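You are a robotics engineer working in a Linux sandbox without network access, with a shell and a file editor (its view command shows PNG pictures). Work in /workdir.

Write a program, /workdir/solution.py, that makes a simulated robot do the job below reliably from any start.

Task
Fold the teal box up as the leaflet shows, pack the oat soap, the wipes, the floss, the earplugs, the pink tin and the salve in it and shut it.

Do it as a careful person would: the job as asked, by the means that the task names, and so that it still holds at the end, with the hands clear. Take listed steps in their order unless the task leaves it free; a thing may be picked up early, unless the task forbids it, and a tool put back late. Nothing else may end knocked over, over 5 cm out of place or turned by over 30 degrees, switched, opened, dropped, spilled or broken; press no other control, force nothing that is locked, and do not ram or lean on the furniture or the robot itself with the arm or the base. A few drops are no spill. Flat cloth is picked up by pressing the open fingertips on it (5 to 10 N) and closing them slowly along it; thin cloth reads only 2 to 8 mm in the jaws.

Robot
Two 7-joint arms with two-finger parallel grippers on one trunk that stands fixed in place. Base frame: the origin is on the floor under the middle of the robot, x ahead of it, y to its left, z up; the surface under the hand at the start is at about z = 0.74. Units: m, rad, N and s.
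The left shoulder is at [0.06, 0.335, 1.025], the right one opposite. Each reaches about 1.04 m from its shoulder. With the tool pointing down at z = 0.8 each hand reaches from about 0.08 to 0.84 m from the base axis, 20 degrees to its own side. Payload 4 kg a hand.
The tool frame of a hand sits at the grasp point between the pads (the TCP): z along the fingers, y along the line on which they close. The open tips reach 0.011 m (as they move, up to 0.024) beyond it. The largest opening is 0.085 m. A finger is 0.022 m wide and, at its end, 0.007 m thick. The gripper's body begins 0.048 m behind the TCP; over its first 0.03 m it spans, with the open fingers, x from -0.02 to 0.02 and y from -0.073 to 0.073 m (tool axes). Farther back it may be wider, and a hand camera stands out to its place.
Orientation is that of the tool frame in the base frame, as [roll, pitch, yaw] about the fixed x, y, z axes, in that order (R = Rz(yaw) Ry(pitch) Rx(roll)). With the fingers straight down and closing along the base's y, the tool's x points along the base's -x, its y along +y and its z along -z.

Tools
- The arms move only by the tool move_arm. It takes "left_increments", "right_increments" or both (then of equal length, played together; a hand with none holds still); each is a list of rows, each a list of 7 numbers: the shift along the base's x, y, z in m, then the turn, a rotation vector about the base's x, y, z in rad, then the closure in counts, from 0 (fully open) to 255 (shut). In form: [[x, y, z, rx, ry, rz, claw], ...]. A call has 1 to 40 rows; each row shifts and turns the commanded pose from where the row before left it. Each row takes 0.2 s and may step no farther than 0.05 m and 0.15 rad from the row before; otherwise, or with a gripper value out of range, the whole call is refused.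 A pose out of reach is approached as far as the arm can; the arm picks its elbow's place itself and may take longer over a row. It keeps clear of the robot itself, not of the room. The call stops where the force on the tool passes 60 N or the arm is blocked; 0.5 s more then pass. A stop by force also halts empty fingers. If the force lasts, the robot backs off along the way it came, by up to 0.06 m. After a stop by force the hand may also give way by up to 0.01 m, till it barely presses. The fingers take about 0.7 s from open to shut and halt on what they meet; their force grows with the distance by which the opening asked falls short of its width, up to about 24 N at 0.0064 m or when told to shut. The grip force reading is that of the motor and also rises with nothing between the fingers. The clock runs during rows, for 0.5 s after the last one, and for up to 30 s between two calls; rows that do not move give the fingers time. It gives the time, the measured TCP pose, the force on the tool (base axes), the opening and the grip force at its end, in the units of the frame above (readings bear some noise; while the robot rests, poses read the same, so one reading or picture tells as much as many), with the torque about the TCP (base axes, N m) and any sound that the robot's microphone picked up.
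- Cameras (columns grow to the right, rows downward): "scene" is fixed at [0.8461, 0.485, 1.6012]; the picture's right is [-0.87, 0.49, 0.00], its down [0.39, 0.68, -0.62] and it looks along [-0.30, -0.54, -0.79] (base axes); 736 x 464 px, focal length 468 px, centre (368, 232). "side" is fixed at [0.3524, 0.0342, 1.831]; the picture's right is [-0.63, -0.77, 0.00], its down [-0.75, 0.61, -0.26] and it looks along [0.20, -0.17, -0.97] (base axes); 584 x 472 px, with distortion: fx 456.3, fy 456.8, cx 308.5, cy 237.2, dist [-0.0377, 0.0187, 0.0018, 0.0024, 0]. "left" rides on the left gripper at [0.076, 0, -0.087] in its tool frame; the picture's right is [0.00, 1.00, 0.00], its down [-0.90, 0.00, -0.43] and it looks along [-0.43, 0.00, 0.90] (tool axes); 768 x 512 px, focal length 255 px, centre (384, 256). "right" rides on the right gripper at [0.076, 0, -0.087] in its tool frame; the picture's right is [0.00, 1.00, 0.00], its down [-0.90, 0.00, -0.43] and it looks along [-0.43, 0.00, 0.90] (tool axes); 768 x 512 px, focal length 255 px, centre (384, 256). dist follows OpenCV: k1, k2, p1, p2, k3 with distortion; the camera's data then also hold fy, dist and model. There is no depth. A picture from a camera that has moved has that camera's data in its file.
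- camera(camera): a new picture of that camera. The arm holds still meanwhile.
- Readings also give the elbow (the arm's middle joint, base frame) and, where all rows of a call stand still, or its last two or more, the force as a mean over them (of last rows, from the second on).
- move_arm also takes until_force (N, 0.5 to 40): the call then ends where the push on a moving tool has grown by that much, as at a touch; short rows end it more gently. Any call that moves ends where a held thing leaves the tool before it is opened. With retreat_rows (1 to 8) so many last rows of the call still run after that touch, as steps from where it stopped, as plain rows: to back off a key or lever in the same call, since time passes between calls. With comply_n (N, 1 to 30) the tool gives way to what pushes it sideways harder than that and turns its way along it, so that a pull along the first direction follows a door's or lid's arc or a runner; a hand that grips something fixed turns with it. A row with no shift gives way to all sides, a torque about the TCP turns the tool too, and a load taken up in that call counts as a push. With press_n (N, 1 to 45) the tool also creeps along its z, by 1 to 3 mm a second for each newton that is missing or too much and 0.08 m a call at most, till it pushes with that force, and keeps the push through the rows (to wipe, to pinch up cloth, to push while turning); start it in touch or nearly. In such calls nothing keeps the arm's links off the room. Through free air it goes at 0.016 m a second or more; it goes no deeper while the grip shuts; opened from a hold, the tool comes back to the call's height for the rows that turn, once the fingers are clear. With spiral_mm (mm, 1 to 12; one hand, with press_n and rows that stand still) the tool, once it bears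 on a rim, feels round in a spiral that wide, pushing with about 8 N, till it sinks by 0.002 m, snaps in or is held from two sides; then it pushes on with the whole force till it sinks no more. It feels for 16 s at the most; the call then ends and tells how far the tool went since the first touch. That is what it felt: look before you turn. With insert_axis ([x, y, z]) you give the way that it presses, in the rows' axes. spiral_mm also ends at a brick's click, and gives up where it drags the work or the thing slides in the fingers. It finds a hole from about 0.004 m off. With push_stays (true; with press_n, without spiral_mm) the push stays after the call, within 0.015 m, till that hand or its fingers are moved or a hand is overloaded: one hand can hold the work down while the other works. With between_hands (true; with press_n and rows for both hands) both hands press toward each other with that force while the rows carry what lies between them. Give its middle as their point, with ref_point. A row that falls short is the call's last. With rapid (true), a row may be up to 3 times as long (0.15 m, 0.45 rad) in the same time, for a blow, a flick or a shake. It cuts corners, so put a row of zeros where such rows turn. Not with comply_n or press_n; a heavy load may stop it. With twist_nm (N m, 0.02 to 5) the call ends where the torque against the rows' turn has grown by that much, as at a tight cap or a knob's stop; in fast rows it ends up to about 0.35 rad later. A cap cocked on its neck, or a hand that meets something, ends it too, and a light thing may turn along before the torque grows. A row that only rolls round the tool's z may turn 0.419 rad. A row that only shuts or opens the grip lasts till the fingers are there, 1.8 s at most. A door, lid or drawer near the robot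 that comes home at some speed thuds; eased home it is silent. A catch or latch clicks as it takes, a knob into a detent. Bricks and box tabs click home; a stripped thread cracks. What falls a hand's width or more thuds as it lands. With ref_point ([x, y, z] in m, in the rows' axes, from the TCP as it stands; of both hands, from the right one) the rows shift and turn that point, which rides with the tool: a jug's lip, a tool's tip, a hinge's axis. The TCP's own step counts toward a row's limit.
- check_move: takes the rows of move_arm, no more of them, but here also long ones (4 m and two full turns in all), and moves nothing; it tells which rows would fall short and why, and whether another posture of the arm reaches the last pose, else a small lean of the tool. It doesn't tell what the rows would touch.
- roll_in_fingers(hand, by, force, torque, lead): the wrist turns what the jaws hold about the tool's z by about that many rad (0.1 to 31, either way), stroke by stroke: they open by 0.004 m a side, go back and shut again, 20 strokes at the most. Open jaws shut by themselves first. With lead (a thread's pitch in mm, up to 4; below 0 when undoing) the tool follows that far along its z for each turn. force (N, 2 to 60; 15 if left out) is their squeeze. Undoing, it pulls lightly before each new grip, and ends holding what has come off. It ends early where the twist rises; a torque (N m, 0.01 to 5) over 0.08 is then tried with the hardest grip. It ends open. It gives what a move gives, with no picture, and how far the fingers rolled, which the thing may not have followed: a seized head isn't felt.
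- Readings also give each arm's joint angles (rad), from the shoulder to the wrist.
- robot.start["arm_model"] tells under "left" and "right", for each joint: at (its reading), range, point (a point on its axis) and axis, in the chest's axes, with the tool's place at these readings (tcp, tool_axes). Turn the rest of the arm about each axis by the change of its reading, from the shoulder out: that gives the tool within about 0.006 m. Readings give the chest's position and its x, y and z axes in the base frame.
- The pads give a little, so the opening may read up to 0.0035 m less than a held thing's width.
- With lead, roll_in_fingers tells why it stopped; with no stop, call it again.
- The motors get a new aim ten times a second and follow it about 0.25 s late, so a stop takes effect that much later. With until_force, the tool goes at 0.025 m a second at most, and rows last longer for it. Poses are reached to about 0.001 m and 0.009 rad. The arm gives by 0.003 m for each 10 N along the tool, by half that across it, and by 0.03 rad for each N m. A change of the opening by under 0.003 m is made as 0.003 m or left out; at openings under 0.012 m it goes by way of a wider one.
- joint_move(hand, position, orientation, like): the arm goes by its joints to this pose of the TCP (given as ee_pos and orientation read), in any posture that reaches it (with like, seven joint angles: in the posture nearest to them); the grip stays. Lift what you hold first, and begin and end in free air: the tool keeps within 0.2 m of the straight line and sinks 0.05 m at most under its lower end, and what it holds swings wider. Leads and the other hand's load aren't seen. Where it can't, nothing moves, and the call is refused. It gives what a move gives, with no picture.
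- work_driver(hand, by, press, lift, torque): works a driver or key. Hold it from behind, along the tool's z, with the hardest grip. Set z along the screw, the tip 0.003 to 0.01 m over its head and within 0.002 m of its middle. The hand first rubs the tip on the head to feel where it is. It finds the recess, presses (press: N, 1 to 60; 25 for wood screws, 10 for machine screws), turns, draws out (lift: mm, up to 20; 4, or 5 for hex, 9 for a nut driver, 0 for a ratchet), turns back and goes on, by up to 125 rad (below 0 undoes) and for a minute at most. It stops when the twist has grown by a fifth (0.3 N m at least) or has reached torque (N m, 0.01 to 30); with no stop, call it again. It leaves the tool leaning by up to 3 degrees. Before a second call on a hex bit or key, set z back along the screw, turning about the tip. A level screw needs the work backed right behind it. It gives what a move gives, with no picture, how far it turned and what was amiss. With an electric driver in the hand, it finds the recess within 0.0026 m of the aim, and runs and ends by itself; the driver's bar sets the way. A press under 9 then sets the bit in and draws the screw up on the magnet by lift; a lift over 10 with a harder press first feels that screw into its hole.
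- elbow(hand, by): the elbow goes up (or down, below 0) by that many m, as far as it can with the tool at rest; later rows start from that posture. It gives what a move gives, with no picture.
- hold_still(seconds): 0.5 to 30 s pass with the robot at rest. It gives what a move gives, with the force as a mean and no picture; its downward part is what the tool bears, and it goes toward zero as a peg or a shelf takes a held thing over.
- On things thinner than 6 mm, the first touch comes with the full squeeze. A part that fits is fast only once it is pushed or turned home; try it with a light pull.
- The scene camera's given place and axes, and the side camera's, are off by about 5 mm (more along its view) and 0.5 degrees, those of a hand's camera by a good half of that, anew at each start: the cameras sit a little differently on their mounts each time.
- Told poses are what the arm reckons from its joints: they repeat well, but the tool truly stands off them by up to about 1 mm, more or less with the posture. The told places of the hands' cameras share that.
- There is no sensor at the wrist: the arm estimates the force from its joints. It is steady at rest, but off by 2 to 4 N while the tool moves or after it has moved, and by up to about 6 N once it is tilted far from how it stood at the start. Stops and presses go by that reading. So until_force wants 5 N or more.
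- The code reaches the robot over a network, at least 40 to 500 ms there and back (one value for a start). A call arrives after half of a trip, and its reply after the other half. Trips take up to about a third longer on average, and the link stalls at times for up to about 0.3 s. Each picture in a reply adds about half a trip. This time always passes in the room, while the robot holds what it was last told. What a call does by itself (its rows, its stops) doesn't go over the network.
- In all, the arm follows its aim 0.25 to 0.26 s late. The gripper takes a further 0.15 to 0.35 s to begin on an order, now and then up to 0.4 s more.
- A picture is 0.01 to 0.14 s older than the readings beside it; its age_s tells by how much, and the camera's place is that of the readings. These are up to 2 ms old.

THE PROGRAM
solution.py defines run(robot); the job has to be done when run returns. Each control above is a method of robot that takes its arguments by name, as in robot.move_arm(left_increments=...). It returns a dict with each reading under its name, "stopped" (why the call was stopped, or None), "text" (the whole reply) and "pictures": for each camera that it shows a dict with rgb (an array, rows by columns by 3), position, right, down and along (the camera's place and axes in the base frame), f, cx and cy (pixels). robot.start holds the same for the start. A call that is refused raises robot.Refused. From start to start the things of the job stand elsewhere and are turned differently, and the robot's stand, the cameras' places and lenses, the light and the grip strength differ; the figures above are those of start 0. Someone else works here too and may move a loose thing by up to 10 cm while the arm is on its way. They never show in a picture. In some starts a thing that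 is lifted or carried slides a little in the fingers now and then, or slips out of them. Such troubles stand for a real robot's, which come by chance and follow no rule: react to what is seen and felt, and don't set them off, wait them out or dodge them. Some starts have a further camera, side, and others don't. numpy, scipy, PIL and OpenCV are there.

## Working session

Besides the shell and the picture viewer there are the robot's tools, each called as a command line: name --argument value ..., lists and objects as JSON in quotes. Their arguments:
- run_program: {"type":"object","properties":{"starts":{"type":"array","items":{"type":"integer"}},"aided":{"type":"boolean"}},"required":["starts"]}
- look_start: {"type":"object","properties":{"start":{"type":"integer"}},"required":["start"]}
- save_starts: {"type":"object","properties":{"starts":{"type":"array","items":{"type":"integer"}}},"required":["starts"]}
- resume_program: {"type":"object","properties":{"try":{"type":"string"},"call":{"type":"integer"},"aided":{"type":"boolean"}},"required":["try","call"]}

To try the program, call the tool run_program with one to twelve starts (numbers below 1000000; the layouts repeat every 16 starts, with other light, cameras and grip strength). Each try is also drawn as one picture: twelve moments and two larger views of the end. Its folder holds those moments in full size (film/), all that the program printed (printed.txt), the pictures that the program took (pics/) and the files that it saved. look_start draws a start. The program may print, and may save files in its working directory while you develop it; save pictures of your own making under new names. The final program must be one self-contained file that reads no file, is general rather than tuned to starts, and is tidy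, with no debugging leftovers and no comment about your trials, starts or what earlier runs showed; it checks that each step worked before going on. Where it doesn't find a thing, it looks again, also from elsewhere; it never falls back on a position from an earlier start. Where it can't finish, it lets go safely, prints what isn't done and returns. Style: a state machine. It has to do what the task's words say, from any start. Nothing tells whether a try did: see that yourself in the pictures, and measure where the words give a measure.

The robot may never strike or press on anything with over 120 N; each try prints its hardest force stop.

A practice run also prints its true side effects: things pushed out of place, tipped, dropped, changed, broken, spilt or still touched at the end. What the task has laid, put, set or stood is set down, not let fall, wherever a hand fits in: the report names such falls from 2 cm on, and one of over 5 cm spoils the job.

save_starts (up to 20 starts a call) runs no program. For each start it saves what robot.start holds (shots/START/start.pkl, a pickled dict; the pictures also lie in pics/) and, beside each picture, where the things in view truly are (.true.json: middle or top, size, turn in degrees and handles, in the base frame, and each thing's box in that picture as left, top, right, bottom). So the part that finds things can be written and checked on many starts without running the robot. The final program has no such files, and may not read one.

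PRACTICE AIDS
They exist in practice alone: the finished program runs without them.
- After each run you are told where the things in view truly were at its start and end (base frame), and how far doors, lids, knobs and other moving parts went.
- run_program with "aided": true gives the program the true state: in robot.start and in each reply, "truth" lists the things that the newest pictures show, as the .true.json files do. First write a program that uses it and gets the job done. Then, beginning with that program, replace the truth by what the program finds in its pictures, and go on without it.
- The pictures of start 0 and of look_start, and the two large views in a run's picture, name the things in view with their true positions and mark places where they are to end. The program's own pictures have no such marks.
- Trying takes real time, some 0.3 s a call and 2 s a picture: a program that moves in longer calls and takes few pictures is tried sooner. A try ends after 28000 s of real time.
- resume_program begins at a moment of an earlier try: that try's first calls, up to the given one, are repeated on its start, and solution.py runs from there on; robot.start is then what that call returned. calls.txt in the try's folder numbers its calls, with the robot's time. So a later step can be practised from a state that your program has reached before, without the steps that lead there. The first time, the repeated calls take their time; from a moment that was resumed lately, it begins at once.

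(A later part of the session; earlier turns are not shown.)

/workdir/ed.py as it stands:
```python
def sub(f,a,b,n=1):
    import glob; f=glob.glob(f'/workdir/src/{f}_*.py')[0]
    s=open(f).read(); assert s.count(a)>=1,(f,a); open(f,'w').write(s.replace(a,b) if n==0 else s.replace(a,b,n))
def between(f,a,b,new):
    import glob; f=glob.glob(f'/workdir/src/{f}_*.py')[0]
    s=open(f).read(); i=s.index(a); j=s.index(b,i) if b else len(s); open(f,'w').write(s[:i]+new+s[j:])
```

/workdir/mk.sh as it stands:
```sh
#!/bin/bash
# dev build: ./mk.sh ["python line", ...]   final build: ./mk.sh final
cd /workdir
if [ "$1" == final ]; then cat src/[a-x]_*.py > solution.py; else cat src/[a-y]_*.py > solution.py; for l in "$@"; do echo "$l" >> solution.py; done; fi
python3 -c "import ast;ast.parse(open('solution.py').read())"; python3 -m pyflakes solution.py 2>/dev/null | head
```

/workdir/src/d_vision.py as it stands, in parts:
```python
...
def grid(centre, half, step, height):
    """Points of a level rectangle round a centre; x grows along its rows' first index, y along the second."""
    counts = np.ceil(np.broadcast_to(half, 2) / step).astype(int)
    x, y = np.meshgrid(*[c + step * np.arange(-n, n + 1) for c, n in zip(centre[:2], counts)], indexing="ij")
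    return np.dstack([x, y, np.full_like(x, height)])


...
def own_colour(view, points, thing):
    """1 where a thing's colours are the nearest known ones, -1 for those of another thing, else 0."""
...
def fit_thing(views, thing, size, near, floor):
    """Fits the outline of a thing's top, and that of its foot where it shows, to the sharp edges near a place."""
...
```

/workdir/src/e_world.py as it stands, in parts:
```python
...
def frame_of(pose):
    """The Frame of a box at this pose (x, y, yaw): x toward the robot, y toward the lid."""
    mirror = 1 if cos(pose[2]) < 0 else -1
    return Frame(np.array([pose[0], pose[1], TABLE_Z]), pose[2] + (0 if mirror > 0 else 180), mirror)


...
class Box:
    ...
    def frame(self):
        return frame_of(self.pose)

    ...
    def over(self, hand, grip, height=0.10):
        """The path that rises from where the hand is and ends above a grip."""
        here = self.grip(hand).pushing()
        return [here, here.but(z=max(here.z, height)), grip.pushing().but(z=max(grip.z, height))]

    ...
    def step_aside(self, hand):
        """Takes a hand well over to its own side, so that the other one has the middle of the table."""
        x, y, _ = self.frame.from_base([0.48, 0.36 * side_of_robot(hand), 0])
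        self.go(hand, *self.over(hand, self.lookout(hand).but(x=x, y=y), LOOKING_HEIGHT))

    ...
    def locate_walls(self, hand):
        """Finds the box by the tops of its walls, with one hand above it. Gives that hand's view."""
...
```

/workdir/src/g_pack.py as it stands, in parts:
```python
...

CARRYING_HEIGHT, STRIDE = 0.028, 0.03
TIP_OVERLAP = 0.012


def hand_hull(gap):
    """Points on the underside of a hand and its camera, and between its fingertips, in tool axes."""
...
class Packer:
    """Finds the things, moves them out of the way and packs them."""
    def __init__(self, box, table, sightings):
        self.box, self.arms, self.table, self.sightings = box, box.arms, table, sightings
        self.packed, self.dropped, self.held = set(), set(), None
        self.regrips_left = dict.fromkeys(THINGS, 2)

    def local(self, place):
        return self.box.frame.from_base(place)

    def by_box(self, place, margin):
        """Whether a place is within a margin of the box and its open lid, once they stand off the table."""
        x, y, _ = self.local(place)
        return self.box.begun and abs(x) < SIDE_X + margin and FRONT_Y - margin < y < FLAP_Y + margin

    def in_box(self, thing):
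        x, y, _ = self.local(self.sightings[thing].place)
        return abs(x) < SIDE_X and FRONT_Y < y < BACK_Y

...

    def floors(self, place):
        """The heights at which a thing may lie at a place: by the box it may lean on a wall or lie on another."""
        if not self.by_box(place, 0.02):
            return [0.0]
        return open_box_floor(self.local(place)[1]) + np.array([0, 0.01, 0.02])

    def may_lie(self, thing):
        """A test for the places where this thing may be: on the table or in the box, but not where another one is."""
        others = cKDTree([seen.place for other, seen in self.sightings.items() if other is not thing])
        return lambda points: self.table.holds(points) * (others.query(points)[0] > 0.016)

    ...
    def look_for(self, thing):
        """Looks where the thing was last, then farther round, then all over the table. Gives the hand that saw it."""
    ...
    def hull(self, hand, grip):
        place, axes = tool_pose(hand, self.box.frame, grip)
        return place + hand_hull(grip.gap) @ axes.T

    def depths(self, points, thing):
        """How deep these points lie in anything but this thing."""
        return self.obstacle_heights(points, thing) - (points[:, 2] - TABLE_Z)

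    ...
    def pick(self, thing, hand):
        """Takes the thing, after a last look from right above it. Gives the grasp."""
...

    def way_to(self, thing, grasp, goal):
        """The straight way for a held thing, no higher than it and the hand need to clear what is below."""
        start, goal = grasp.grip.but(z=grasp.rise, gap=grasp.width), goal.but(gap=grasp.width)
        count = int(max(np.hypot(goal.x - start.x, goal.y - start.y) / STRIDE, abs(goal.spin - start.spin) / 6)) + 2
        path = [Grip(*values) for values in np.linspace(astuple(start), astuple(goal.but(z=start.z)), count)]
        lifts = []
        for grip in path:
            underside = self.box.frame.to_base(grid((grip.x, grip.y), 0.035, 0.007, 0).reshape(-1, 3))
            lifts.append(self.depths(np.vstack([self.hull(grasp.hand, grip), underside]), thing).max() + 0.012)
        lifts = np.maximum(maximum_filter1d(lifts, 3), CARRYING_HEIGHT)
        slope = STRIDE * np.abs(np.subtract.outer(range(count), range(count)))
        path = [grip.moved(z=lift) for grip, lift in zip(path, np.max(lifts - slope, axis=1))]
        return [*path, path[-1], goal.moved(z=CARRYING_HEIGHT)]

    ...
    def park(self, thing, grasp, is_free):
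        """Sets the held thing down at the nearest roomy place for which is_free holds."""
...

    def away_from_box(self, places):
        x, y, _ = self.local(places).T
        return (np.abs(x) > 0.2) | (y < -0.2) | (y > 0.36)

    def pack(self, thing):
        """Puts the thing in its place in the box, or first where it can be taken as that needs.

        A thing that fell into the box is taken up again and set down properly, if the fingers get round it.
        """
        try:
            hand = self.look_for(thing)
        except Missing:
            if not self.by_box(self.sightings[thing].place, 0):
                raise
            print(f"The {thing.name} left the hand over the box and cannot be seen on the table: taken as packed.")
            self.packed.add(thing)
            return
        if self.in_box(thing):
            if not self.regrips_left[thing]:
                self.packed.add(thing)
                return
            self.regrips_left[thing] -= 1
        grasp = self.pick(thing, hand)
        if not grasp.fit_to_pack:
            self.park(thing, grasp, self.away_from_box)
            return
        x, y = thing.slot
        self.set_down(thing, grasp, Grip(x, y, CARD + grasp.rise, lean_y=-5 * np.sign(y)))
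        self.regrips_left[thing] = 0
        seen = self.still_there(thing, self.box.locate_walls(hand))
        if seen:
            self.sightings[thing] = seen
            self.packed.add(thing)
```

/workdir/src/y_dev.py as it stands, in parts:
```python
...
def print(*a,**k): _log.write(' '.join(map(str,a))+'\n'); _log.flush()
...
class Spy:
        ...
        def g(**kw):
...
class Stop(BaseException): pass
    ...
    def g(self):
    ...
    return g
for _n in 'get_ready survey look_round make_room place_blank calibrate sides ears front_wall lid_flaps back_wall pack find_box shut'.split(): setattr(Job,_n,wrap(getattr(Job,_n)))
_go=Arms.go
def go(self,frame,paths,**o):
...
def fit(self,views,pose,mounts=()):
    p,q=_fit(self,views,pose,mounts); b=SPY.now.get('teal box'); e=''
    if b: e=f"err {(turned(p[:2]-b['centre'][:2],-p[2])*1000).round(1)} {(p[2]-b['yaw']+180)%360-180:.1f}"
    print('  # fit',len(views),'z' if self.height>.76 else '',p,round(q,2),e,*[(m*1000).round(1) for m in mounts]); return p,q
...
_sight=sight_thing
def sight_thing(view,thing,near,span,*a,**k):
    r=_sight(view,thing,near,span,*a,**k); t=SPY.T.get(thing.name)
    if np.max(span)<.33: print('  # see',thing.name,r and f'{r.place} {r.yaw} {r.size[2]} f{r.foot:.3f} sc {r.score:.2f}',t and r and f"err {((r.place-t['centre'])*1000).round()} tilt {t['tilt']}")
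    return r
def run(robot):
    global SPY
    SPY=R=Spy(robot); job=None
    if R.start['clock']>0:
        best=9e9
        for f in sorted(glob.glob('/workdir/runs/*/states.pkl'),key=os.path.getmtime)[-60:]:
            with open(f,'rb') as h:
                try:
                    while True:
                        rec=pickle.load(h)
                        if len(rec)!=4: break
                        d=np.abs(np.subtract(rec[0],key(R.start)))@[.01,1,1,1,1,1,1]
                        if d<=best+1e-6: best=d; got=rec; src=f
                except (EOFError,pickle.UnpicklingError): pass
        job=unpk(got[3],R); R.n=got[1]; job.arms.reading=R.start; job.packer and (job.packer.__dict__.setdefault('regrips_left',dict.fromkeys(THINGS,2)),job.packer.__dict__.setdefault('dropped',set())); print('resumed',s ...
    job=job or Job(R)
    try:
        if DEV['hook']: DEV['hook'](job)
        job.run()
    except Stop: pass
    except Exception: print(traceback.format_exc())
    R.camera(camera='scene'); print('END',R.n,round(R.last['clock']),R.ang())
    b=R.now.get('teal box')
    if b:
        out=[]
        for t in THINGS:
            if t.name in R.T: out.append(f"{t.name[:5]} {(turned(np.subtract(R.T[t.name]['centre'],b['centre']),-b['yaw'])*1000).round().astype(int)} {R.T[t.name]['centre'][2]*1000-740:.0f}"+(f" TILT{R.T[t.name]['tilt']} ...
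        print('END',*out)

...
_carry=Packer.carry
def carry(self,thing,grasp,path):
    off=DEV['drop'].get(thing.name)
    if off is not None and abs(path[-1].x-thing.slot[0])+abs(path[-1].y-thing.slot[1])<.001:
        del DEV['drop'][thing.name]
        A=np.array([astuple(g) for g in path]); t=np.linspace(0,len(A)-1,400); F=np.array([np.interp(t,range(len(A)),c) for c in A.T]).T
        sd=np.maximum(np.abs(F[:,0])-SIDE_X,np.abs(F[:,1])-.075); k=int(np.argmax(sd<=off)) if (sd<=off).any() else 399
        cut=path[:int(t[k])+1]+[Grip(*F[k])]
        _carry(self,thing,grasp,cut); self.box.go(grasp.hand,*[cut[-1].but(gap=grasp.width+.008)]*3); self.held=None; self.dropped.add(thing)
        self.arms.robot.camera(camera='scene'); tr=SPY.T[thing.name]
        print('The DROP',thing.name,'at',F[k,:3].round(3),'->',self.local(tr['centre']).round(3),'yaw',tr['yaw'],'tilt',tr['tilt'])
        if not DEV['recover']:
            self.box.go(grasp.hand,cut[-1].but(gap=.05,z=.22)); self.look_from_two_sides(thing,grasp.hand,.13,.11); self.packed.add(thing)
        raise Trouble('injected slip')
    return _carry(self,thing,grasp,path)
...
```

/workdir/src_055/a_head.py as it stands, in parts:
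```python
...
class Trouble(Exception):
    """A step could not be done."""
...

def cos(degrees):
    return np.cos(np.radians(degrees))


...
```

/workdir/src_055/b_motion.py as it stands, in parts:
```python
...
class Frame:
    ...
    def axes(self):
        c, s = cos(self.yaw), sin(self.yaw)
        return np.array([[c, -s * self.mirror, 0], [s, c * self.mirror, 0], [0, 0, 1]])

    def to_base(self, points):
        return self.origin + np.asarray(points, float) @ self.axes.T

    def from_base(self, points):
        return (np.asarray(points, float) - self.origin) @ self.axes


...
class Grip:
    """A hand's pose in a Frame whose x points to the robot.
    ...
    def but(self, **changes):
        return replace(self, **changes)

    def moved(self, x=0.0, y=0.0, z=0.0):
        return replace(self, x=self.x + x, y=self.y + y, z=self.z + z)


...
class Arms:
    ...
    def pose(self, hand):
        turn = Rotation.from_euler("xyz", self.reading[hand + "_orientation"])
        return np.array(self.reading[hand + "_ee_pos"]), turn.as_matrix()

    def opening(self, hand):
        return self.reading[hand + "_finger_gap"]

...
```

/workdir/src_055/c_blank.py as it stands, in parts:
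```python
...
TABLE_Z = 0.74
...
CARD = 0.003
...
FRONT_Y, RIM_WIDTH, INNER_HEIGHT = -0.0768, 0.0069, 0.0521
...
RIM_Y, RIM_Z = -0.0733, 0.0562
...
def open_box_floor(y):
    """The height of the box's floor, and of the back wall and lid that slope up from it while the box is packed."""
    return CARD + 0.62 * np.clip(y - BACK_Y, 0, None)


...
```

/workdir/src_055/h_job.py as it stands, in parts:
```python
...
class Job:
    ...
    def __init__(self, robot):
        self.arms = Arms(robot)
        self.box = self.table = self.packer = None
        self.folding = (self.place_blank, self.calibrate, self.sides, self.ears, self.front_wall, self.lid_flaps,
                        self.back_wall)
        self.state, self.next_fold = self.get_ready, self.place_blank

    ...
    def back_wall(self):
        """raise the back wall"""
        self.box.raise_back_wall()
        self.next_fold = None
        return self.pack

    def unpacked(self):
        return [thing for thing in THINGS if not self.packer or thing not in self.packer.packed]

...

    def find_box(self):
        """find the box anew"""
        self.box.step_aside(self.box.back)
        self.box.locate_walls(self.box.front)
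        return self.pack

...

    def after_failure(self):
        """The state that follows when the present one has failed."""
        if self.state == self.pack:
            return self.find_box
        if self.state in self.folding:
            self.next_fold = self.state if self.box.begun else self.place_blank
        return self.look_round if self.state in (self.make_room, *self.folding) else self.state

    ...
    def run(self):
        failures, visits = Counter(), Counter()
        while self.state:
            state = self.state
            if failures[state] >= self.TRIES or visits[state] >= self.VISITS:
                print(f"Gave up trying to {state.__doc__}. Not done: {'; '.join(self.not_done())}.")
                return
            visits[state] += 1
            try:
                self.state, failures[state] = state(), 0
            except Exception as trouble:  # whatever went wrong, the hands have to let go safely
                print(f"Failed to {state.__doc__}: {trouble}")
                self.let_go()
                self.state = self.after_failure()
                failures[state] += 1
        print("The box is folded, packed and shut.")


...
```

View /workdir/v/a.png

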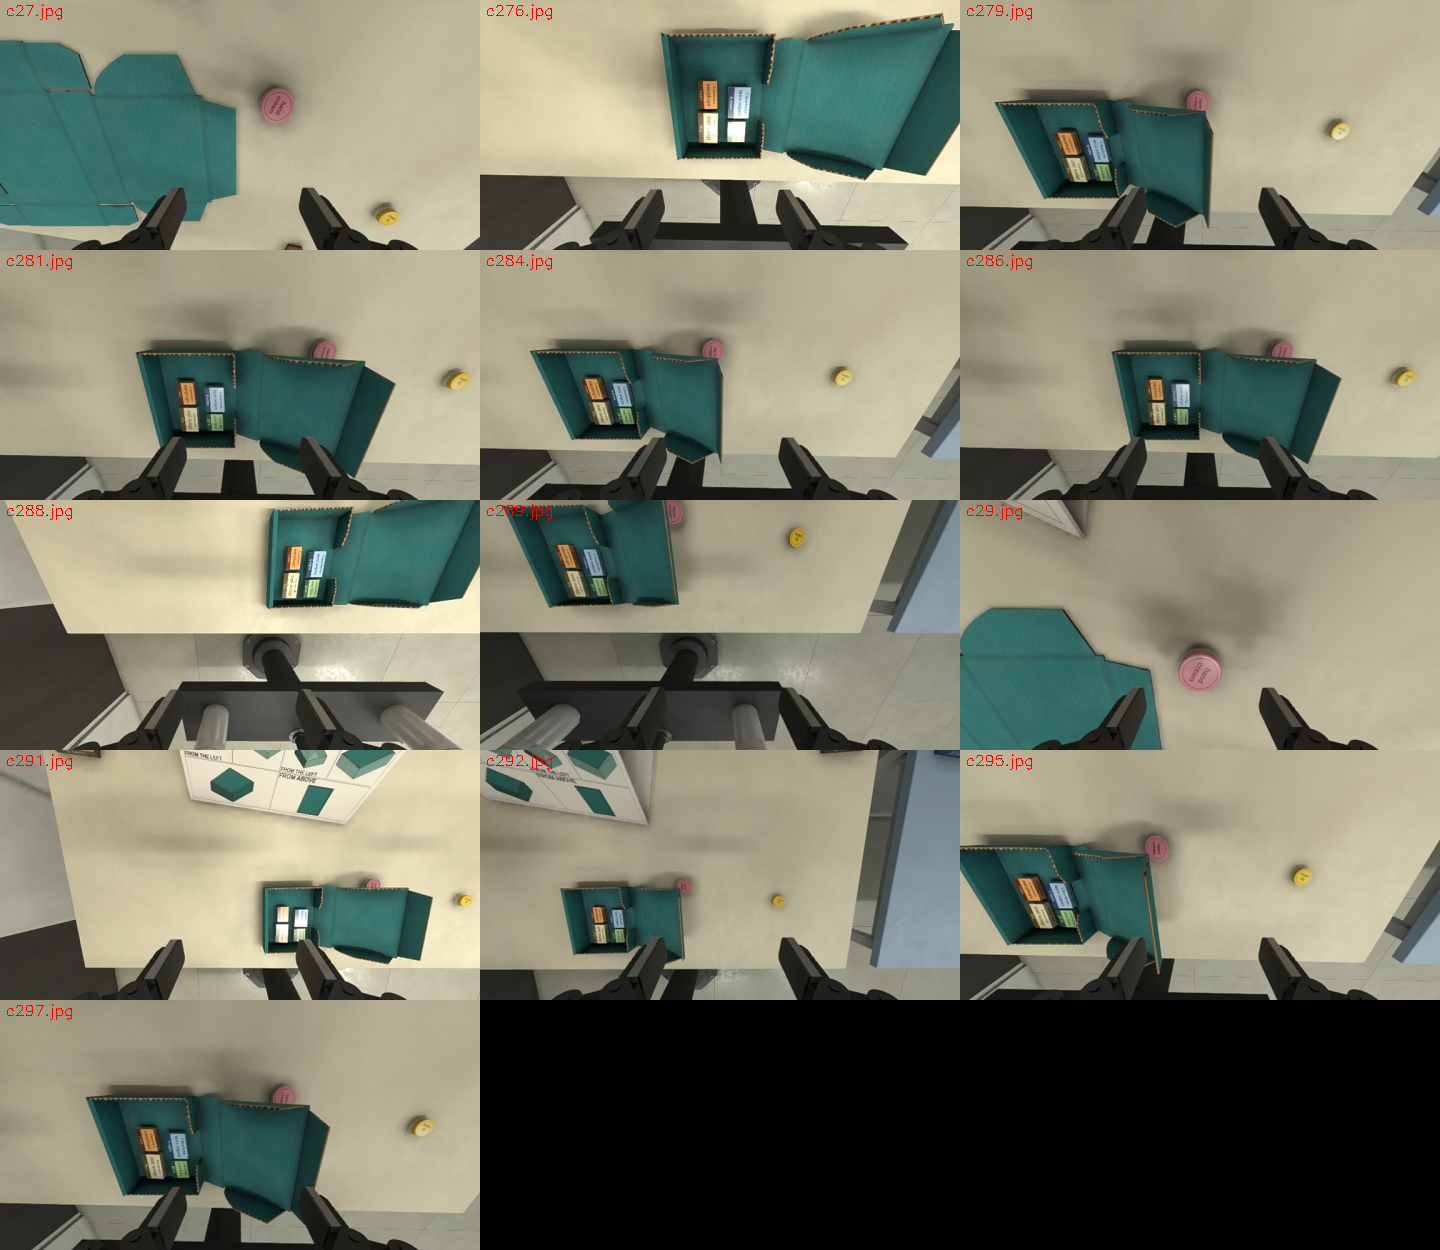

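```bash
cd /workdir
cat src/f_fold.py
```

```text
# ---------------------------------------------------------------- folding

HOLDING_FORCE = 38
LID_PARTS = ("wings", "lid flap")


@dataclass(frozen=True)
class Crease:
    """A point of a crease, the direction in which its flap lies when flat, and the flap's length."""
    x: float
    y: float
    out_x: int
    out_y: int
    length: float

    def finger(self, out, up):
        """The shut fingers, with their narrow side this far out from the crease and their tips this far up."""
        out += FINGER_HALF_WIDTH
        return Grip(self.x + self.out_x * out, self.y + self.out_y * out, up, 180 if self.out_x else 270)

    def way(self, angle):
        """The direction from the crease to the flap's edge."""
        return np.array([self.out_x * cos(angle), self.out_y * cos(angle), sin(angle)])

    def on_edge(self, angle, squeeze, lift):
        grip = self.finger(self.length * cos(angle), self.length * sin(angle))
        return grip.pushing(*(lift * self.way(angle + 90) - squeeze * self.way(angle)))

    def behind(self, angle, radius):
        """The fingertips against the flap's outer face."""
        out, up = radius * cos(angle) + CARD / 2 * sin(angle), radius * sin(angle) + CARD / 2 * (1 - cos(angle))
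        return self.finger(out, up)


def on_inner_wall(wall, rim, inner, along, off):
    """y and z of a point off the inner wall's outer face, given the angles of the three creases that carry it."""
    lengths = np.array([WALL_HEIGHT, RIM_WIDTH, along, off])
    angles = np.cumsum([wall, rim, inner, -90])
    return np.array([FRONT_Y - lengths @ cos(angles), CARD / 2 + lengths @ sin(angles)])


def on_lid(wall, lid, along):
    """y and z of a point on the lid's outer face, given the angles of the two creases that carry it."""
    lengths = np.array([WALL_HEIGHT, along, CARD / 2])
    angles = np.cumsum([wall, lid, -90])
    return np.array([BACK_Y + lengths @ cos(angles), CARD / 2 + lengths @ sin(angles)])


def on_flap(wall, lid, flap, along):
    """y and z of a point on the lid flap's outer face, given the angles of the three creases that carry it."""
    lengths = np.array([WALL_HEIGHT, FLAP_Y - LID_Y, along, CARD / 2])
    angles = np.cumsum([wall, lid, flap, -90])
    return np.array([BACK_Y + lengths @ cos(angles), CARD / 2 + lengths @ sin(angles)])


def corner_at(y, z, lean):
    """The shut fingers, leaning along y, with the upper corner of their tips at this place."""
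    return Grip(0, y + np.sign(lean) * FINGER_HALF_WIDTH * cos(lean),
                max(z - 2 * FINGER_HALF_WIDTH * abs(sin(lean)), 0.002), 270, lean_y=lean)


def outer_finger_at(y, z, lean, gap):
    """The jaws open along y and leaning toward the front, with the tip of the finger on the lid's side here."""
    return Grip(0, y - gap / 2 * cos(lean), z - gap / 2 * sin(lean) - (gap / 2 + FINGER_THICKNESS) * abs(sin(lean)),
                lean_y=-lean, gap=gap)


class Folder(Box):
    """Folds the blank up and shuts the box. Creases spring back, so each flap is bent well past where it is to stay."""

    def hold(self, hand, y, spin=180, lean=30):
        """Presses the card on the table at its middle line, leaning away from the other hand."""
        grip = Grip(0, y, CARD, spin, lean_y=self.side_of(hand) * lean)
        self.go(hand, *self.over(hand, grip), grip.moved(z=0.003))
        self.go(hand, grip, grip.pushing(z=-6), grip.pushing(z=-HOLDING_FORCE), step=0.002)
        if self.force(hand)[2] < HOLDING_FORCE / 2:
            raise Trouble("the holding hand does not bear on the card")

    def look_again(self, hand, before):
        """Makes sure, from a hand's lookout, that the box did not move while the other hand came to hold it."""
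        view = self.arms.view(hand)
        if np.sum(view.teal > cv2.dilate(before.teal, np.ones((7, 7)))) > 0.012 * before.teal.sum():
            raise Trouble("the box has moved")
        return view

    def slide(self, goal, near_edge, back_view):
        """Slides the blank over the table, with the hands pressing on it as far apart as the table bears it."""
        touching = {}
        for hand, places in ((self.front, (-0.16, -0.1, -0.03)), (self.back, (0.29, 0.24, 0.19))):
            borne = [y for y in places if self.frame.to_base([0, y, 0])[0] > near_edge + 0.04]
            touching[hand] = grip = Grip(0, (borne or places[-1:])[0], CARD)
            self.go(hand, *self.over(hand, grip), grip.moved(z=0.004))
            if hand == self.front:
                self.look_again(self.back, back_view)
        pressing = {hand: [grip.pushing(z=-12)] for hand, grip in touching.items()}
        self.move({hand: [grip, grip.pushing(z=-6), *pressing[hand]] for hand, grip in touching.items()}, step=0.002)
        for self.pose in np.linspace(self.pose, goal, 5)[1:]:
            self.move(pressing, step=0.012)
        self.move({hand: [grip, grip.moved(z=0.01)] for hand, grip in touching.items()})

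    def fold_pair(self, hand, view, fold, x, y, half=0.004):
        """Folds a flap on each half of the blank, till no card is to be seen round (x, y) and (-x, y)."""
        for _ in range(3):
            left_to_do = [sign for sign in (1, -1) if self.covered(view, sign * x, y, half)]
            if not left_to_do:
                return
            for sign in left_to_do:
                fold(hand, sign)
            self.stand_by(hand)
            view = self.arms.view(hand)
        raise Trouble("a flap does not stay up")

    def raise_flap(self, hand, crease, angle, first_squeeze=16):
        """Lifts a flat flap by pressing on its cut edge and carrying that round the crease. True if it was felt."""
        holder = self.other(hand)
        holding = self.grip(holder)
        for extra in (0, 3, 6):
            squeeze = 16 + extra
            bracing = holding.pushing(crease.out_x * squeeze / 2, crease.out_y * squeeze / 2, -HOLDING_FORCE)
            beside = crease.finger(crease.length + 0.007, 0)
            self.go(hand, *self.over(hand, beside), beside.moved(z=0.008), beside.pushing(z=-5))
            start = [crease.on_edge(0, 0, -4), crease.on_edge(0, first_squeeze + extra, -3),
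                     crease.on_edge(5, first_squeeze + extra, 3)]
            arc = [crease.on_edge(a, squeeze, 3) for a in (10, 15, 20, 26, 33, 40)]
            self.move({hand: start + arc, holder: [holding, bracing]})
            carried = self.force(hand) @ crease.way(40) > 6
            if carried:
                self.go(hand, *[crease.on_edge(a, squeeze - 3, 3) for a in np.linspace(48, angle, int(angle / 12))])
            off = crease.finger((crease.length + 0.008) * cos(angle), (crease.length + 0.008) * sin(angle))
            self.move({hand: [off, crease.finger(crease.length + 0.015, off.z + 0.005)], holder: [holding]})
            if carried:
                return True
        return False

    def fold_over(self, hand, crease, angle, force):
        """Raises a flap, gets under it, presses it over to an angle and lets it spring back."""
        self.raise_flap(hand, crease, 65)
        length, radius = crease.length, crease.length - 0.012
        under = [crease.behind(a, length).moved(z=-0.012) for a in (28, 35, 45, 55, 65, 75, 90)]
        across = [crease.behind(a, radius).pushing(*3 * crease.way(a + 90)) for a in (100, 115, 130)]
        self.go(hand, crease.finger(length + 0.012, 0.008), *under, *across)
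        self.go(hand, crease.behind(angle, radius).pushing(*force * crease.way(angle + 90)), step=0.005)
        back = [crease.behind(a, radius + 0.004) for a in np.arange(angle - 18, 60, -20)]
        self.go(hand, *back, crease.finger(0.035, 0.035))

    def fold_side(self, hand, sign):
        self.fold_over(hand, Crease(sign * SIDE_X, -0.04, sign, 0, WALL_HEIGHT), 155, 23)

    def fold_wing(self, hand, sign):
        self.fold_over(hand, Crease(sign * WING_X, 0.235, sign, 0, WING_LENGTH), 176, 6)

    def fold_ear(self, hand, x_sign):
        """Sweeps an ear round its crease with the fingertips, low down so that the side wall keeps its slope."""
        y_sign = self.side_of(hand)

        def sweep(turn):
            x = SIDE_X + 0.006 - 0.044 * sin(turn) + (FINGER_HALF_WIDTH + CARD / 2) * cos(turn)
            y = EAR_Y + 0.044 * cos(turn) + (FINGER_THICKNESS + CARD / 2) * sin(turn)
            return Grip(x_sign * x, y_sign * y, 0.022, lean_y=y_sign * 25)

        outside = sweep(0).but(x=x_sign * 0.155, y=y_sign * 0.11)
        self.go(hand, *self.over(hand, outside), outside, outside)
        self.go(hand, *[sweep(turn) for turn in np.linspace(0, 176, 14)])
        self.go(hand, *[sweep(turn) for turn in np.linspace(176, 55, 5)], sweep(55).but(z=0.10))

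    def held_view(self, hand, y, parts):
        """Finds the box, has the other hand hold it at y, and gives this hand's view of it."""
        before = self.locate(parts)[hand]
        self.hold(self.other(hand), y)
        return self.look_again(hand, before)

    def fold_sides(self):
        view = self.held_view(self.front, 0.02, ("front wall", *LID_PARTS))
        self.begun = True
        self.fold_pair(self.front, view, self.fold_side, 0.14, 0.0)

    def fold_ears(self):
        for hand in (self.back, self.front):
            view = self.held_view(hand, -0.02 * self.side_of(hand), ("front wall", *LID_PARTS))
            self.fold_pair(hand, view, self.fold_ear, 0.12, 0.1 * self.side_of(hand), (0.018, 0.01))

    def raise_front_wall(self):
        """Sets the creases of the inner wall and of the front wall, which then stand half open."""
        hand = self.front
        crease = Crease(0, FRONT_Y - WALL_HEIGHT - RIM_WIDTH, 0, -1, INNER_HEIGHT)
        if not self.raise_flap(hand, crease, 100, first_squeeze=9):
            raise Trouble("the inner wall slips off the fingers")

        def holding(wall, along=0.032, gap=0.0):
            inner = np.interp(wall, (0, 86), (44, 15))
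            y, z = on_inner_wall(wall, 3, inner, along, 0)
            lean = wall + 3 + inner - 90
            return Grip(0, y, z - (gap / 2 + FINGER_THICKNESS) * abs(sin(lean)), lean_y=lean, gap=gap)

        outside = holding(0, 0.075, 0.026)
        self.go(hand, *self.over(hand, outside), outside, holding(0, gap=0.026))
        self.go(hand, holding(0))
        if self.arms.opening(hand) < CARD / 3:
            raise Trouble("the inner wall is not in the jaws")
        self.go(hand, *[holding(wall) for wall in (*np.linspace(0, 86, 13), 75, 64, 53, 42)])
        self.go(hand, holding(42, gap=0.03))
        self.go(hand, holding(42, 0.07, 0.03))

    def stand_sides_upright(self):
        """Pushes both sides up, then levers them upright by pressing on the back ears, and keeps them so."""
        for sign in (1, -1):
            crease = Crease(sign * SIDE_X, -0.04, sign, 0, WALL_HEIGHT)
            outside = crease.finger(0.03, 0.035)
            self.go(self.front, *self.over(self.front, outside, 0.11), outside, crease.finger(0, 0.035))
            self.go(self.front, outside, step=0.005)
        self.go(self.front, *self.over(self.front, Grip(0, -0.16, 0.11), 0.11))
        above = Grip(0, 0.078, 0.062, 270, gap=MAX_GAP)
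        self.go(self.back, *self.over(self.back, above), above)
        for gap, z, force in ((MAX_GAP, 0.055, 0), (0.078, 0.05, 0), (0.07, 0.0455, 0), (0.07, 0.0455, 13)):
            self.go(self.back, above.but(gap=gap, z=z, push_z=-force), step=0.003)

    def roll_inner_wall(self):
        """Carries the inner wall over the ears with one finger, the other going down outside the front wall."""
        def carrying(wall, rim, inner, gap, lean):
            y, z = on_inner_wall(wall, rim, inner, 0.034, 0.0035)
            grip = outer_finger_at(y - 0.002 * cos(lean), z - 0.002 * sin(lean), lean, gap)
            return grip.but(x=-0.025, lean_x=-8)

        rising = ((45, 3, 42, 0, 25), (60, 6, 50, 0, 15), (75, 9, 60, 0, 5), (85, 12, 68, 0.02, 0),
                  (88, 15, 80, 0.04, 0))
        rolling = ((88, 20, 92, 0.045, 0), (88, 30, 100, 0.042, 0), (90, 30, 115, 0.036, 0))
        outside = carrying(*rising[0]).moved(y=-0.025)
        self.go(self.front, outside, outside)
        self.go(self.front, *[carrying(*stage) for stage in rising], step=0.01)
        self.go(self.front, *[carrying(*stage) for stage in rolling], step=0.005)
        self.go(self.front, Grip(-0.025, -0.066, 0.016, lean_x=-8, gap=0.028), step=0.005)

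    def lock_inner_wall(self):
        """Pinches the doubled wall and draws it down while the other hand presses its rim, till the tabs click."""
        front, back = self.front, self.back
        pinch = Grip(-0.025, -0.0715, 0.013, lean_x=-8)
        drawn = pinch.but(y=RIM_Y, z=0.011)
        rim = Grip(0.06, RIM_Y, RIM_Z, 270, lean_x=15)
        clicks = self.arms.clicks
        self.go(front, pinch, pinch, pinch, step=0.005)
        self.go(front, drawn.pushing(z=-18), drawn.pushing(z=-18), step=0.002)
        on_ears = self.grip(back).pushing()
        self.go(back, on_ears, on_ears.but(gap=0.078))
        self.go(back, on_ears.but(gap=0.078, z=0.085), rim.but(y=0.0, z=0.085), rim.but(z=0.085), rim.but(z=0.068))
        self.go(back, rim.but(z=0.058, push_z=-8), step=0.003)
        for _ in range(3):
            self.go(back, rim.pushing(z=-25), rim.pushing(z=-45), step=0.003)
            self.go(front, drawn.pushing(z=-35), step=0.002)
            self.go(front, drawn)
            self.go(front, drawn.but(gap=0.03), drawn.but(gap=0.03))
            if self.arms.clicks > clicks:
                break
            self.go(back, rim.pushing(z=-30), step=0.003)
            self.go(front, pinch.but(gap=0.03), pinch, pinch, pinch)
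        self.go(front, drawn.but(gap=0.03))
        self.go(back, rim.moved(z=0.004), rim.but(z=0.10), rim.but(y=0.06, z=0.12))
        self.go(front, drawn.but(gap=0.03, z=0.10))

    def fold_front_wall(self):
        view = self.held_view(self.front, 0.02, LID_PARTS)
        if self.covered(view, 0, -0.183):  # the inner wall still lies flat
            self.raise_front_wall()
        self.stand_sides_upright()
        self.roll_inner_wall()
        self.lock_inner_wall()
        if self.covered(self.locate(LID_PARTS)[self.front], 0, -0.09):
            raise Trouble("the front wall's tabs do not hold")

    def fold_lid_flaps(self):
        try:
            view = self.held_view(self.back, 0.18, LID_PARTS)
        except Lost:
            self.locate_walls(self.front)
            self.hold(self.front, 0.18)
            view = self.arms.view(self.back)
        self.fold_pair(self.back, view, self.fold_wing, 0.124, 0.215)
        if not self.raise_flap(self.back, Crease(0, FLAP_Y, 0, 1, FLAP_LENGTH), 100):
            raise Trouble("the lid's flap slips off the fingers")

    def raise_back_wall(self):
        """Sets the back wall's crease by pushing on the lid's flap. The lid then leans back, off the table."""
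        def pushing(wall):
            return corner_at(*on_flap(wall, min(wall / 2, 11), 56, 0.018), np.interp(wall, (20, 70), (30, 15)))

        self.stand_by(self.back)
        self.locate_walls(self.front)
        self.hold(self.front, 0.01, spin=270, lean=20)
        outside = pushing(0).moved(y=0.03)
        self.go(self.back, *self.over(self.back, outside, LOOKING_HEIGHT), outside.moved(z=0.03), outside)
        self.go(self.back, *[pushing(wall) for wall in (0, 3, 6, 10, 15, 20, 26, 33, 40, 48, 56, 64, 72, 80, 86, 92)])
        self.go(self.back, *[pushing(wall) for wall in (75, 60, 45, 35)], pushing(35).moved(y=0.04))
        self.stand_by(*HANDS)
        if not self.covered(self.locate_walls(self.front), 0, 0.385):  # a raised lid hides the table far behind it
            raise Trouble("the back wall does not stay up")

    def lower_lid(self):
        """Pushes the back wall up and the lid nearly down, while the front hand holds the box by its rim."""
        def pushing(wall, lid):
            along = np.interp(wall + lid, (45, 105, 140, 155), (0.072, 0.080, 0.081, 0.078))
            return corner_at(*on_lid(wall, lid, along), np.interp(wall + lid, (45, 105), (58, 38)))

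        rim = corner_at(RIM_Y - 0.005 + 0.006 * cos(40), RIM_Z + 0.006 * sin(40), -40)
        self.go(self.front, *self.over(self.front, rim.moved(y=-0.005)), rim.moved(y=-0.005, z=0.006))
        self.go(self.front, rim, rim.pushing(0, 7, -24), step=0.004)
        outside = pushing(38, 5).moved(y=0.02, z=-0.01)
        self.go(self.back, *self.over(self.back, outside.moved(y=0.11), LOOKING_HEIGHT),
                outside.moved(y=0.11, z=0.05), outside.moved(y=0.08), outside)
        self.go(self.back, *[pushing(*a) for a in ((38, 5), (48, 8), (58, 11), (68, 13), (78, 15), (88, 17))])
        self.go(self.back, *[pushing(90, lid) for lid in (24, 31, 38, 45, 52, 59, 65)])
        self.go(self.front, rim, rim.moved(y=-0.004), rim.moved(y=-0.01), step=0.002)

    def tuck_flap(self):
        """Bends the lid's flap between the open jaws, tucks it in behind the front wall and presses the lid home."""
        front, back = self.front, self.back

        def astride(lid, flap):
            on_top, outside = on_lid(90, lid, FLAP_Y - LID_Y - 0.024), on_flap(90, lid, flap, 0.024)
            lean = np.degrees(np.arctan2(*(on_top - outside)[::-1]))
            return outer_finger_at(*on_top, lean, np.linalg.norm(on_top - outside))

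        def on_top(lid, lean):
            return outer_finger_at(*on_lid(90, lid, FLAP_Y - LID_Y - 0.024), lean, 0.03)

        first = astride(65, 51)
        self.go(front, self.grip(front).moved(y=-0.04, z=0.02), Grip(0, -0.14, 0.13, lean_y=-15, gap=first.gap),
                first.moved(z=0.025), first)
        self.go(front, astride(67, 53), step=0.01)
        stop, pushing = corner_at(BACK_Y + CARD / 2, 0.046, 15), self.grip(back)
        self.go(back, pushing.moved(y=0.01, z=0.015), pushing.but(y=0.11, z=0.09), stop.moved(y=0.025, z=0.02),
                stop.moved(y=0.02), stop)
        bending = ((66, 64), (65, 75), (64, 86), (64, 96), (64, 105), (65, 112))
        self.move({front: [astride(*a) for a in bending], back: [stop.pushing(y=-n) for n in (1, 2, 3, 4)]}, step=0.01)
        self.go(front, astride(69, 112), astride(74, 110), astride(79, 102), step=0.005)
        self.move({front: [on_top(79, 20), on_top(80, 8), on_top(82, -3)], back: [stop]}, step=0.005)
        shut = on_top(90, -3)
        self.go(front, shut, shut.pushing(z=-8), step=0.004)
        if self.arms.lag(front)[2] > 0.005:
            raise Trouble("the lid does not go home")
        self.move({front: [shut, shut.but(z=0.12)], back: [stop.moved(y=0.02), stop.moved(y=0.03, z=0.1)]})

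    def shut(self):
        self.stand_by(self.back)
        self.locate_walls(self.front)
        self.lower_lid()
        self.tuck_flap()
        self.stand_by(*HANDS)
        for hand in HANDS:  # over a shut lid, each hand sees the table beyond the box
            if self.covered(self.arms.view(hand), 0, -0.165 * self.side_of(hand)):
                raise Trouble("the lid does not stay shut")
```

```bash
cd /workdir && python3 - <<'E'
from ed import *
sub('a','''def cos(degrees):''','''class Covered(Trouble):
    """A thing lies under the box's open lid, or may do so."""


def cos(degrees):''')
between('d','def sight_thing(',None,'''def colour_spots(views, thing, near, span, allowed, floor):
    """The few places within span of a place at which a thing's colours show best, were it lying on this floor."""
    points = grid(near, np.add(span, 0.02), 0.002, TABLE_Z + floor + thing.size[2])
    colour = sum(own_colour(view, points, thing) for view in views) / len(views)
    response = (cv2.blur(colour, (19, 19)) - 1.5 * cv2.blur(np.maximum(colour, 0), (49, 49))) * allowed(points)
    for _ in range(3):
        row, column = np.unravel_index(response.argmax(), response.shape)
        if response[row, column] > 0.04 and np.linalg.norm(points[row, column, :2] - near[:2]) > 0.008:
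            yield points[row, column]
        cv2.circle(response, (int(column), int(row)), 20, 0, -1)


def sight_thing(views, thing, near, span, allowed, sizes=None, floors=lambda place: [0.0]):
    """The best sighting of a thing within span of a place, or None. allowed tells where it may lie.

    sizes lists the ways in which it may stand, floors the heights at which it may do so at a place. The one that
    accounts for the most edges is taken.
    """
    places = [np.array([near[0], near[1], TABLE_Z + floors(near)[0] + thing.size[2]])]
    for floor in {floors(near)[0], min(floors(near))}:
        places += colour_spots(views, thing, near, span, allowed, floor)
    fits = [fit_thing(views, thing, size, place, TABLE_Z + floor)
            for place in places for size in sizes or [thing.size] for floor in floors(place)]
    return max((fit for fit in fits if fit.score > thing.least_score and allowed(fit.place)),
               key=lambda fit: (fit.score - 0.5) * sum(fit.size[:2]), default=None)
''')
sub('f','''    def lower_lid(self):''','''    def draw(self, goal):
        """Takes the open box by its front wall and slides it to a pose."""
        hand, wall = self.front, Grip(0, RIM_Y, RIM_Z - 0.02, gap=0.035)
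        self.step_aside(self.back)
        self.locate_walls(hand)
        self.go(hand, *self.over(hand, wall), wall)
        self.go(hand, wall.but(gap=0))
        if self.arms.opening(hand) < CARD:
            raise Trouble("the front wall is not in the jaws")
        self.pose = goal
        self.go(hand, wall.but(gap=0), step=0.015)
        self.go(hand, wall)
        self.locate_walls(hand)

    def lower_lid(self):''')
sub('g','''CARRYING_HEIGHT, STRIDE = 0.028, 0.03
TIP_OVERLAP = 0.012
''','''CARRYING_HEIGHT, STRIDE = 0.028, 0.03
TIP_OVERLAP = 0.012
CLEAR_X, CLEAR_Y = 0.16, 0.36  # a hand passes the open lid this far beside the box's middle, and this far behind it
LID_SHIFT = 0.22  # drawing the box this far toward its front bares the table under its lid
''')
sub('g','''        self.packed, self.dropped, self.held = set(), set(), None
''','''        self.packed, self.dropped, self.sought_under_lid = set(), set(), set()
        self.held = None
''')
between('g','    def floors(self','    def may_lie(','''    def under_lid(self, thing):
        seen = self.sightings[thing]
        return self.by_box(seen.place, 0.03) and self.local(seen.place)[1] > 0.1 and seen.foot < CARD

    def room_in_front(self):
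        """Whether the box can be drawn toward its front without pushing a thing."""
        x, y, _ = self.local([seen.place for seen in self.sightings.values()]).T
        return not np.any((np.abs(x) < CLEAR_X) & (y < FRONT_Y) & (y > FRONT_Y - LID_SHIFT - 0.07))

    def floors(self, place):
        """The heights at which a thing may lie at a place.

        By the box it may lean on a wall, or lie on another thing, on the lid or under the lid.
        """
        if not self.by_box(place, 0.02):
            return [0.0]
        floor = open_box_floor(self.local(place)[1])
        return [floor, floor + 0.01, floor + 0.02, *([0.0] if floor > 0.01 else [])]

''')
between('g','    def way_to(self','    def carry(self','''    def way_through(self, corners, thing, grasp, goal):
        """A way for a held thing, no higher than it and the hand need to clear what is below."""
        start, goal = grasp.grip.but(z=grasp.rise, gap=grasp.width), goal.but(z=grasp.rise, gap=grasp.width)
        corners = np.array([(start.x, start.y), *corners, (goal.x, goal.y)])
        run = np.cumsum([0, *np.linalg.norm(np.diff(corners, axis=0), axis=1)])
        count = int(max(run[-1] / STRIDE, abs(goal.spin - start.spin) / 6)) + 2
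        values = np.linspace(astuple(start), astuple(goal), count)
        values[:, :2] = np.transpose([np.interp(np.linspace(0, run[-1], count), run, axis) for axis in corners.T])
        path, lifts = [Grip(*row) for row in values], []
        for grip in path:
            underside = self.box.frame.to_base(grid((grip.x, grip.y), 0.035, 0.007, 0).reshape(-1, 3))
            lifts.append(self.depths(np.vstack([self.hull(grasp.hand, grip), underside]), thing).max() + 0.012)
        lifts = np.maximum(maximum_filter1d(lifts, 3), CARRYING_HEIGHT)
        slope = STRIDE * np.abs(np.subtract.outer(range(count), range(count)))
        return [grip.moved(z=lift) for grip, lift in zip(path, np.max(lifts - slope, axis=1))]

    def way_to(self, thing, grasp, goal):
        """The way, straight or round the lid, on which a held thing has least far to fall."""
        def risk(path):
            places = self.box.frame.to_base([(grip.x, grip.y, grip.z) for grip in path])
            return np.sum((places[:, 2] - TABLE_Z + TABLE_Z * (places[:, 0] < self.table.near + 0.05)) ** 2)

        detours = [[(x, y), (x, goal.y)] for x in (-CLEAR_X, CLEAR_X) for y in (goal.y, CLEAR_Y)]
        path = min((self.way_through(corners, thing, grasp, goal) for corners in ([], *detours)), key=risk)
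        return [*path, path[-1], goal.moved(z=CARRYING_HEIGHT)]

''')
between('g','    def away_from_box(self','        if self.in_box(thing):','''    def park_aside(self, thing, grasp, *frames):
        """Sets the held thing down well away from the box, wherever of these frames that stands in."""
        def is_free(places):
            x, y, _ = np.transpose([frame.from_base(places) for frame in frames])
            return np.all((np.abs(x) > 0.2) | (y < -0.2) | (y > CLEAR_Y), axis=1)

        self.park(thing, grasp, is_free)

    def pack(self, thing):
        """Puts the thing in its place in the box, or first where it can be taken as that needs.

        A thing that fell into the box is taken up again and set down properly, if the fingers get round it.
        """
        try:
            hand = self.look_for(thing)
        except Missing:
            if thing not in self.sought_under_lid and self.room_in_front():
                self.sought_under_lid.add(thing)
                raise Covered(f"cannot see the {thing.name}; it may be under the lid") from None
            if not self.by_box(self.sightings[thing].place, 0):
                raise
            print(f"The {thing.name} left the hand over the box and cannot be seen on the table: taken as packed.")
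            self.packed.add(thing)
            return
        if self.under_lid(thing) and self.room_in_front():
            raise Covered(f"the {thing.name} lies under the lid")
''')
sub('g',"self.park(thing, grasp, self.away_from_box)","self.park_aside(thing, grasp, self.box.frame)")
sub('h',"self.box = self.table = self.packer = None","self.box = self.table = self.packer = self.home = None")
sub('h','''        self.next_fold = None
        return self.pack
''','''        self.next_fold, self.home = None, self.box.pose
        return self.pack
''')
sub('h','''    def find_box(self):''','''    def draw_box_aside(self):
        """draw the box off the place under its lid"""
        self.box.draw(self.home - (*LID_SHIFT * frame_of(self.home).axes[:2, 1], 0))
        return self.fetch

    def fetch(self):
        """fetch the thing that lay under the lid"""
        thing = self.unpacked()[0]
        with suppress(Missing):
            grasp = self.packer.pick(thing, self.packer.look_for(thing))
            self.packer.park_aside(thing, grasp, self.box.frame, frame_of(self.home))
        return self.push_box_back

    def push_box_back(self):
        """push the box back to its place"""
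        self.box.draw(self.home)
        return self.pack

    def find_box(self):''')
sub('h','''    def after_failure(self):
        """The state that follows when the present one has failed."""
        if self.state == self.pack:
            return self.find_box
''','''    def after_failure(self, trouble):
        """The state that follows when the present one has failed."""
        if self.state == self.pack:
            return self.draw_box_aside if isinstance(trouble, Covered) else self.find_box
''')
sub('h',"self.state = self.after_failure()","self.state = self.after_failure(trouble)")
sub('y',"back_wall pack find_box shut","back_wall pack draw_box_aside fetch push_box_back find_box shut")
sub('y',"job.packer.__dict__.setdefault('dropped',set()));","job.packer.__dict__.setdefault('dropped',set()),job.packer.__dict__.setdefault('sought_under_lid',set()),job.__dict__.setdefault('home',job.box.pose));")
open('/workdir/src/y_dev.py','a').write('''_way=Packer.way_to
def way(self,thing,grasp,goal):
    import time; t=time.time(); p=_way(self,thing,grasp,goal)
    print('  # way',f'{time.time()-t:.1f}s',' '.join(f'{g.x*100:.0f},{g.y*100:.0f},{g.z*100:.0f}' for g in p[:-2:2])); return p
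Packer.way_to=way
''')
E
awk 'length>120' src/[a-h]*.py; ./mk.sh; grep -n "==" runs/057_start37/log.txt | cut -c1-60 | tail -12
```

```text
132:== lid_flaps call 157 t 318 [0.538, 0.095, 0.742] -178.0
158:== back_wall call 183 t 375 [0.539, 0.095, 0.742] -179.0
169:== pack call 194 t 413 [0.538, 0.095, 0.741] -178.0 t0 l
182:== pack call 210 t 442 [0.538, 0.095, 0.741] -178.0 t0 f
195:== pack call 226 t 472 [0.538, 0.095, 0.741] -178.0 t0 b
208:== pack call 242 t 501 [0.538, 0.095, 0.741] -178.0 t0 f
221:== pack call 258 t 530 [0.539, 0.096, 0.741] -178.0 t0 f
232:== find_box call 273 t 554 [0.539, 0.096, 0.741] -178.0 
235:== pack call 276 t 560 [0.539, 0.096, 0.741] -178.0 t0 f
243:== pack call 297 t 599 [0.539, 0.096, 0.741] -178.0 t0 b
256:== pack call 313 t 630 [0.539, 0.096, 0.741] -178.0 t0 f
257:== shut call 313 t 630 [0.539, 0.096, 0.741] -178.0 t0 f
```

resume_program --try "runs/057_start37" --call 276 --aided true

```text
start 37: the program ran to its end; ended at 765 s after 107 calls; force stops 0; side effects: none; picture: runs/058_start37/film.png
truly, at the start (base frame, m): teal box middle [0.551, 0.186, 0.741], turned -165.0 degrees; oat soap middle [0.438, 0.423, 0.75], turned 141.0 degrees; teal box inside top [0.552, 0.184, 0.743], turned -165.0 degrees; wipes middle [0.747, 0.287, 0.749], turned -126.0 degrees; floss middle [0.602, 0.544, 0.748], turned 107.0 degrees; earplugs middle [0.473, -0.194, 0.75], turned 179.0 degrees; pink tin middle [0.718, -0.153, 0.749], turned 168.0 degrees; salve middle [0.591, -0.409, 0.749], turned 70.0 degrees; teal box inner wall middle [0.511, 0.343, 0.741], turned to -0.0 degrees (shut 90.0, open 0.0); teal box wall top middle [0.518, 0.315, 0.741], turned to -0.0 degrees (shut 90.0, open 0.0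); teal box front wall middle [0.525, 0.286, 0.741], turned to -0.0 degrees (shut 90.0, open 0.0); teal box left front ear middle [0.64, 0.315, 0.741], turned to -0.0 degrees (shut 90.0, open 0.0); teal box right front ear middle [0.411, 0.256, 0.741], turned to -0.0 degrees (shut 90.0, open 0.0); teal box right lid wing middle [0.499, -0.039, 0.741], turned to 0.0 degrees (shut 90.0, open 0.0); teal box left side middle [0.666, 0.216, 0.741], turned to -0.0 degrees (shut 90.0, open 0.0); teal box right side middle [0.437, 0.156, 0.741], turned to -0.0 degrees (shut 90.0, open 0.0)
truly, at the end (base frame, m): teal box middle [0.484, 0.106, 0.741], turned 175.0 degrees; oat soap middle [0.447, 0.132, 0.753], turned 173.0 degrees; teal box inside top [0.484, 0.104, 0.743], turned 175.0 degrees; wipes middle [0.485, 0.072, 0.752], turned 174.0 degrees; floss middle [0.434, 0.079, 0.751], turned 175.0 degrees; earplugs middle [0.504, 0.125, 0.753], turned 175.0 degrees; pink tin middle [0.596, 0.068, 0.749], turned 177.0 degrees; salve middle [0.545, 0.121, 0.752], turned 71.0 degrees; teal box wall top middle [0.491, 0.179, 0.795], turned to 88.3 degrees (shut 90.0, open 0.0); teal box front wall middle [0.491, 0.182, 0.768], turned to 89.5 degrees (shut 90.0, open 0.0); teal box right front ear middle [0.429, 0.184, 0.767], turned to 89.6 degrees (shut 90.0, open 0.0); teal box inner wall middle [0.49, 0.175, 0.769], turned to 91.0 degrees (shut 90.0, open 0.0); teal box lid flap middle [0.49, 0.171, 0.77], turned to 86.4 degrees (shut 90.0, open 0.0); teal box left front ear middle [0.552, 0.173, 0.767], turned to 89.6 degrees (shut 90.0, open 0.0); teal box back wall middle [0.477, 0.028, 0.768], turned to 87.7 degrees (shut 90.0, open 0.0); teal box right back ear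 middle [0.416, 0.038, 0.767], turned to 89.5 degrees (shut 90.0, open 0.0)
truly, parts that move: teal box inner wall turns from 90 (shut) to 0 (open) degrees: -0 at the start, -0 to 139.6 on the way, 91 at the end; teal box wall top turns from 90 (shut) to 0 (open) degrees: -0 at the start, -0.2 to 94 on the way, 88.3 at the end; teal box front wall turns from 90 (shut) to 0 (open) degrees: -0 at the start, -0.1 to 90.7 on the way, 89.5 at the end; teal box left front ear turns from 90 (shut) to 0 (open) degrees: -0 at the start, -29.7 to 171.7 on the way, 89.6 at the end; teal box right front ear turns from 90 (shut) to 0 (open) degrees: -0 at the start, -30.9 to 170 on the way, 89.6 at the end; teal box right lid wing turns from 90 (shut) to 0 (open) degrees: 0 at the start, 0 to 172 on the way, 89.5 at the end; teal box left side turns from 90 (shut) to 0 (open) degrees: -0 at the start, -0 to 148.6 on the way, 91.4 at the end; teal box right side turns from 90 (shut) to 0 (open) degrees: -0 at the start, -0 to 149 on the way, 91.2 at the end
```

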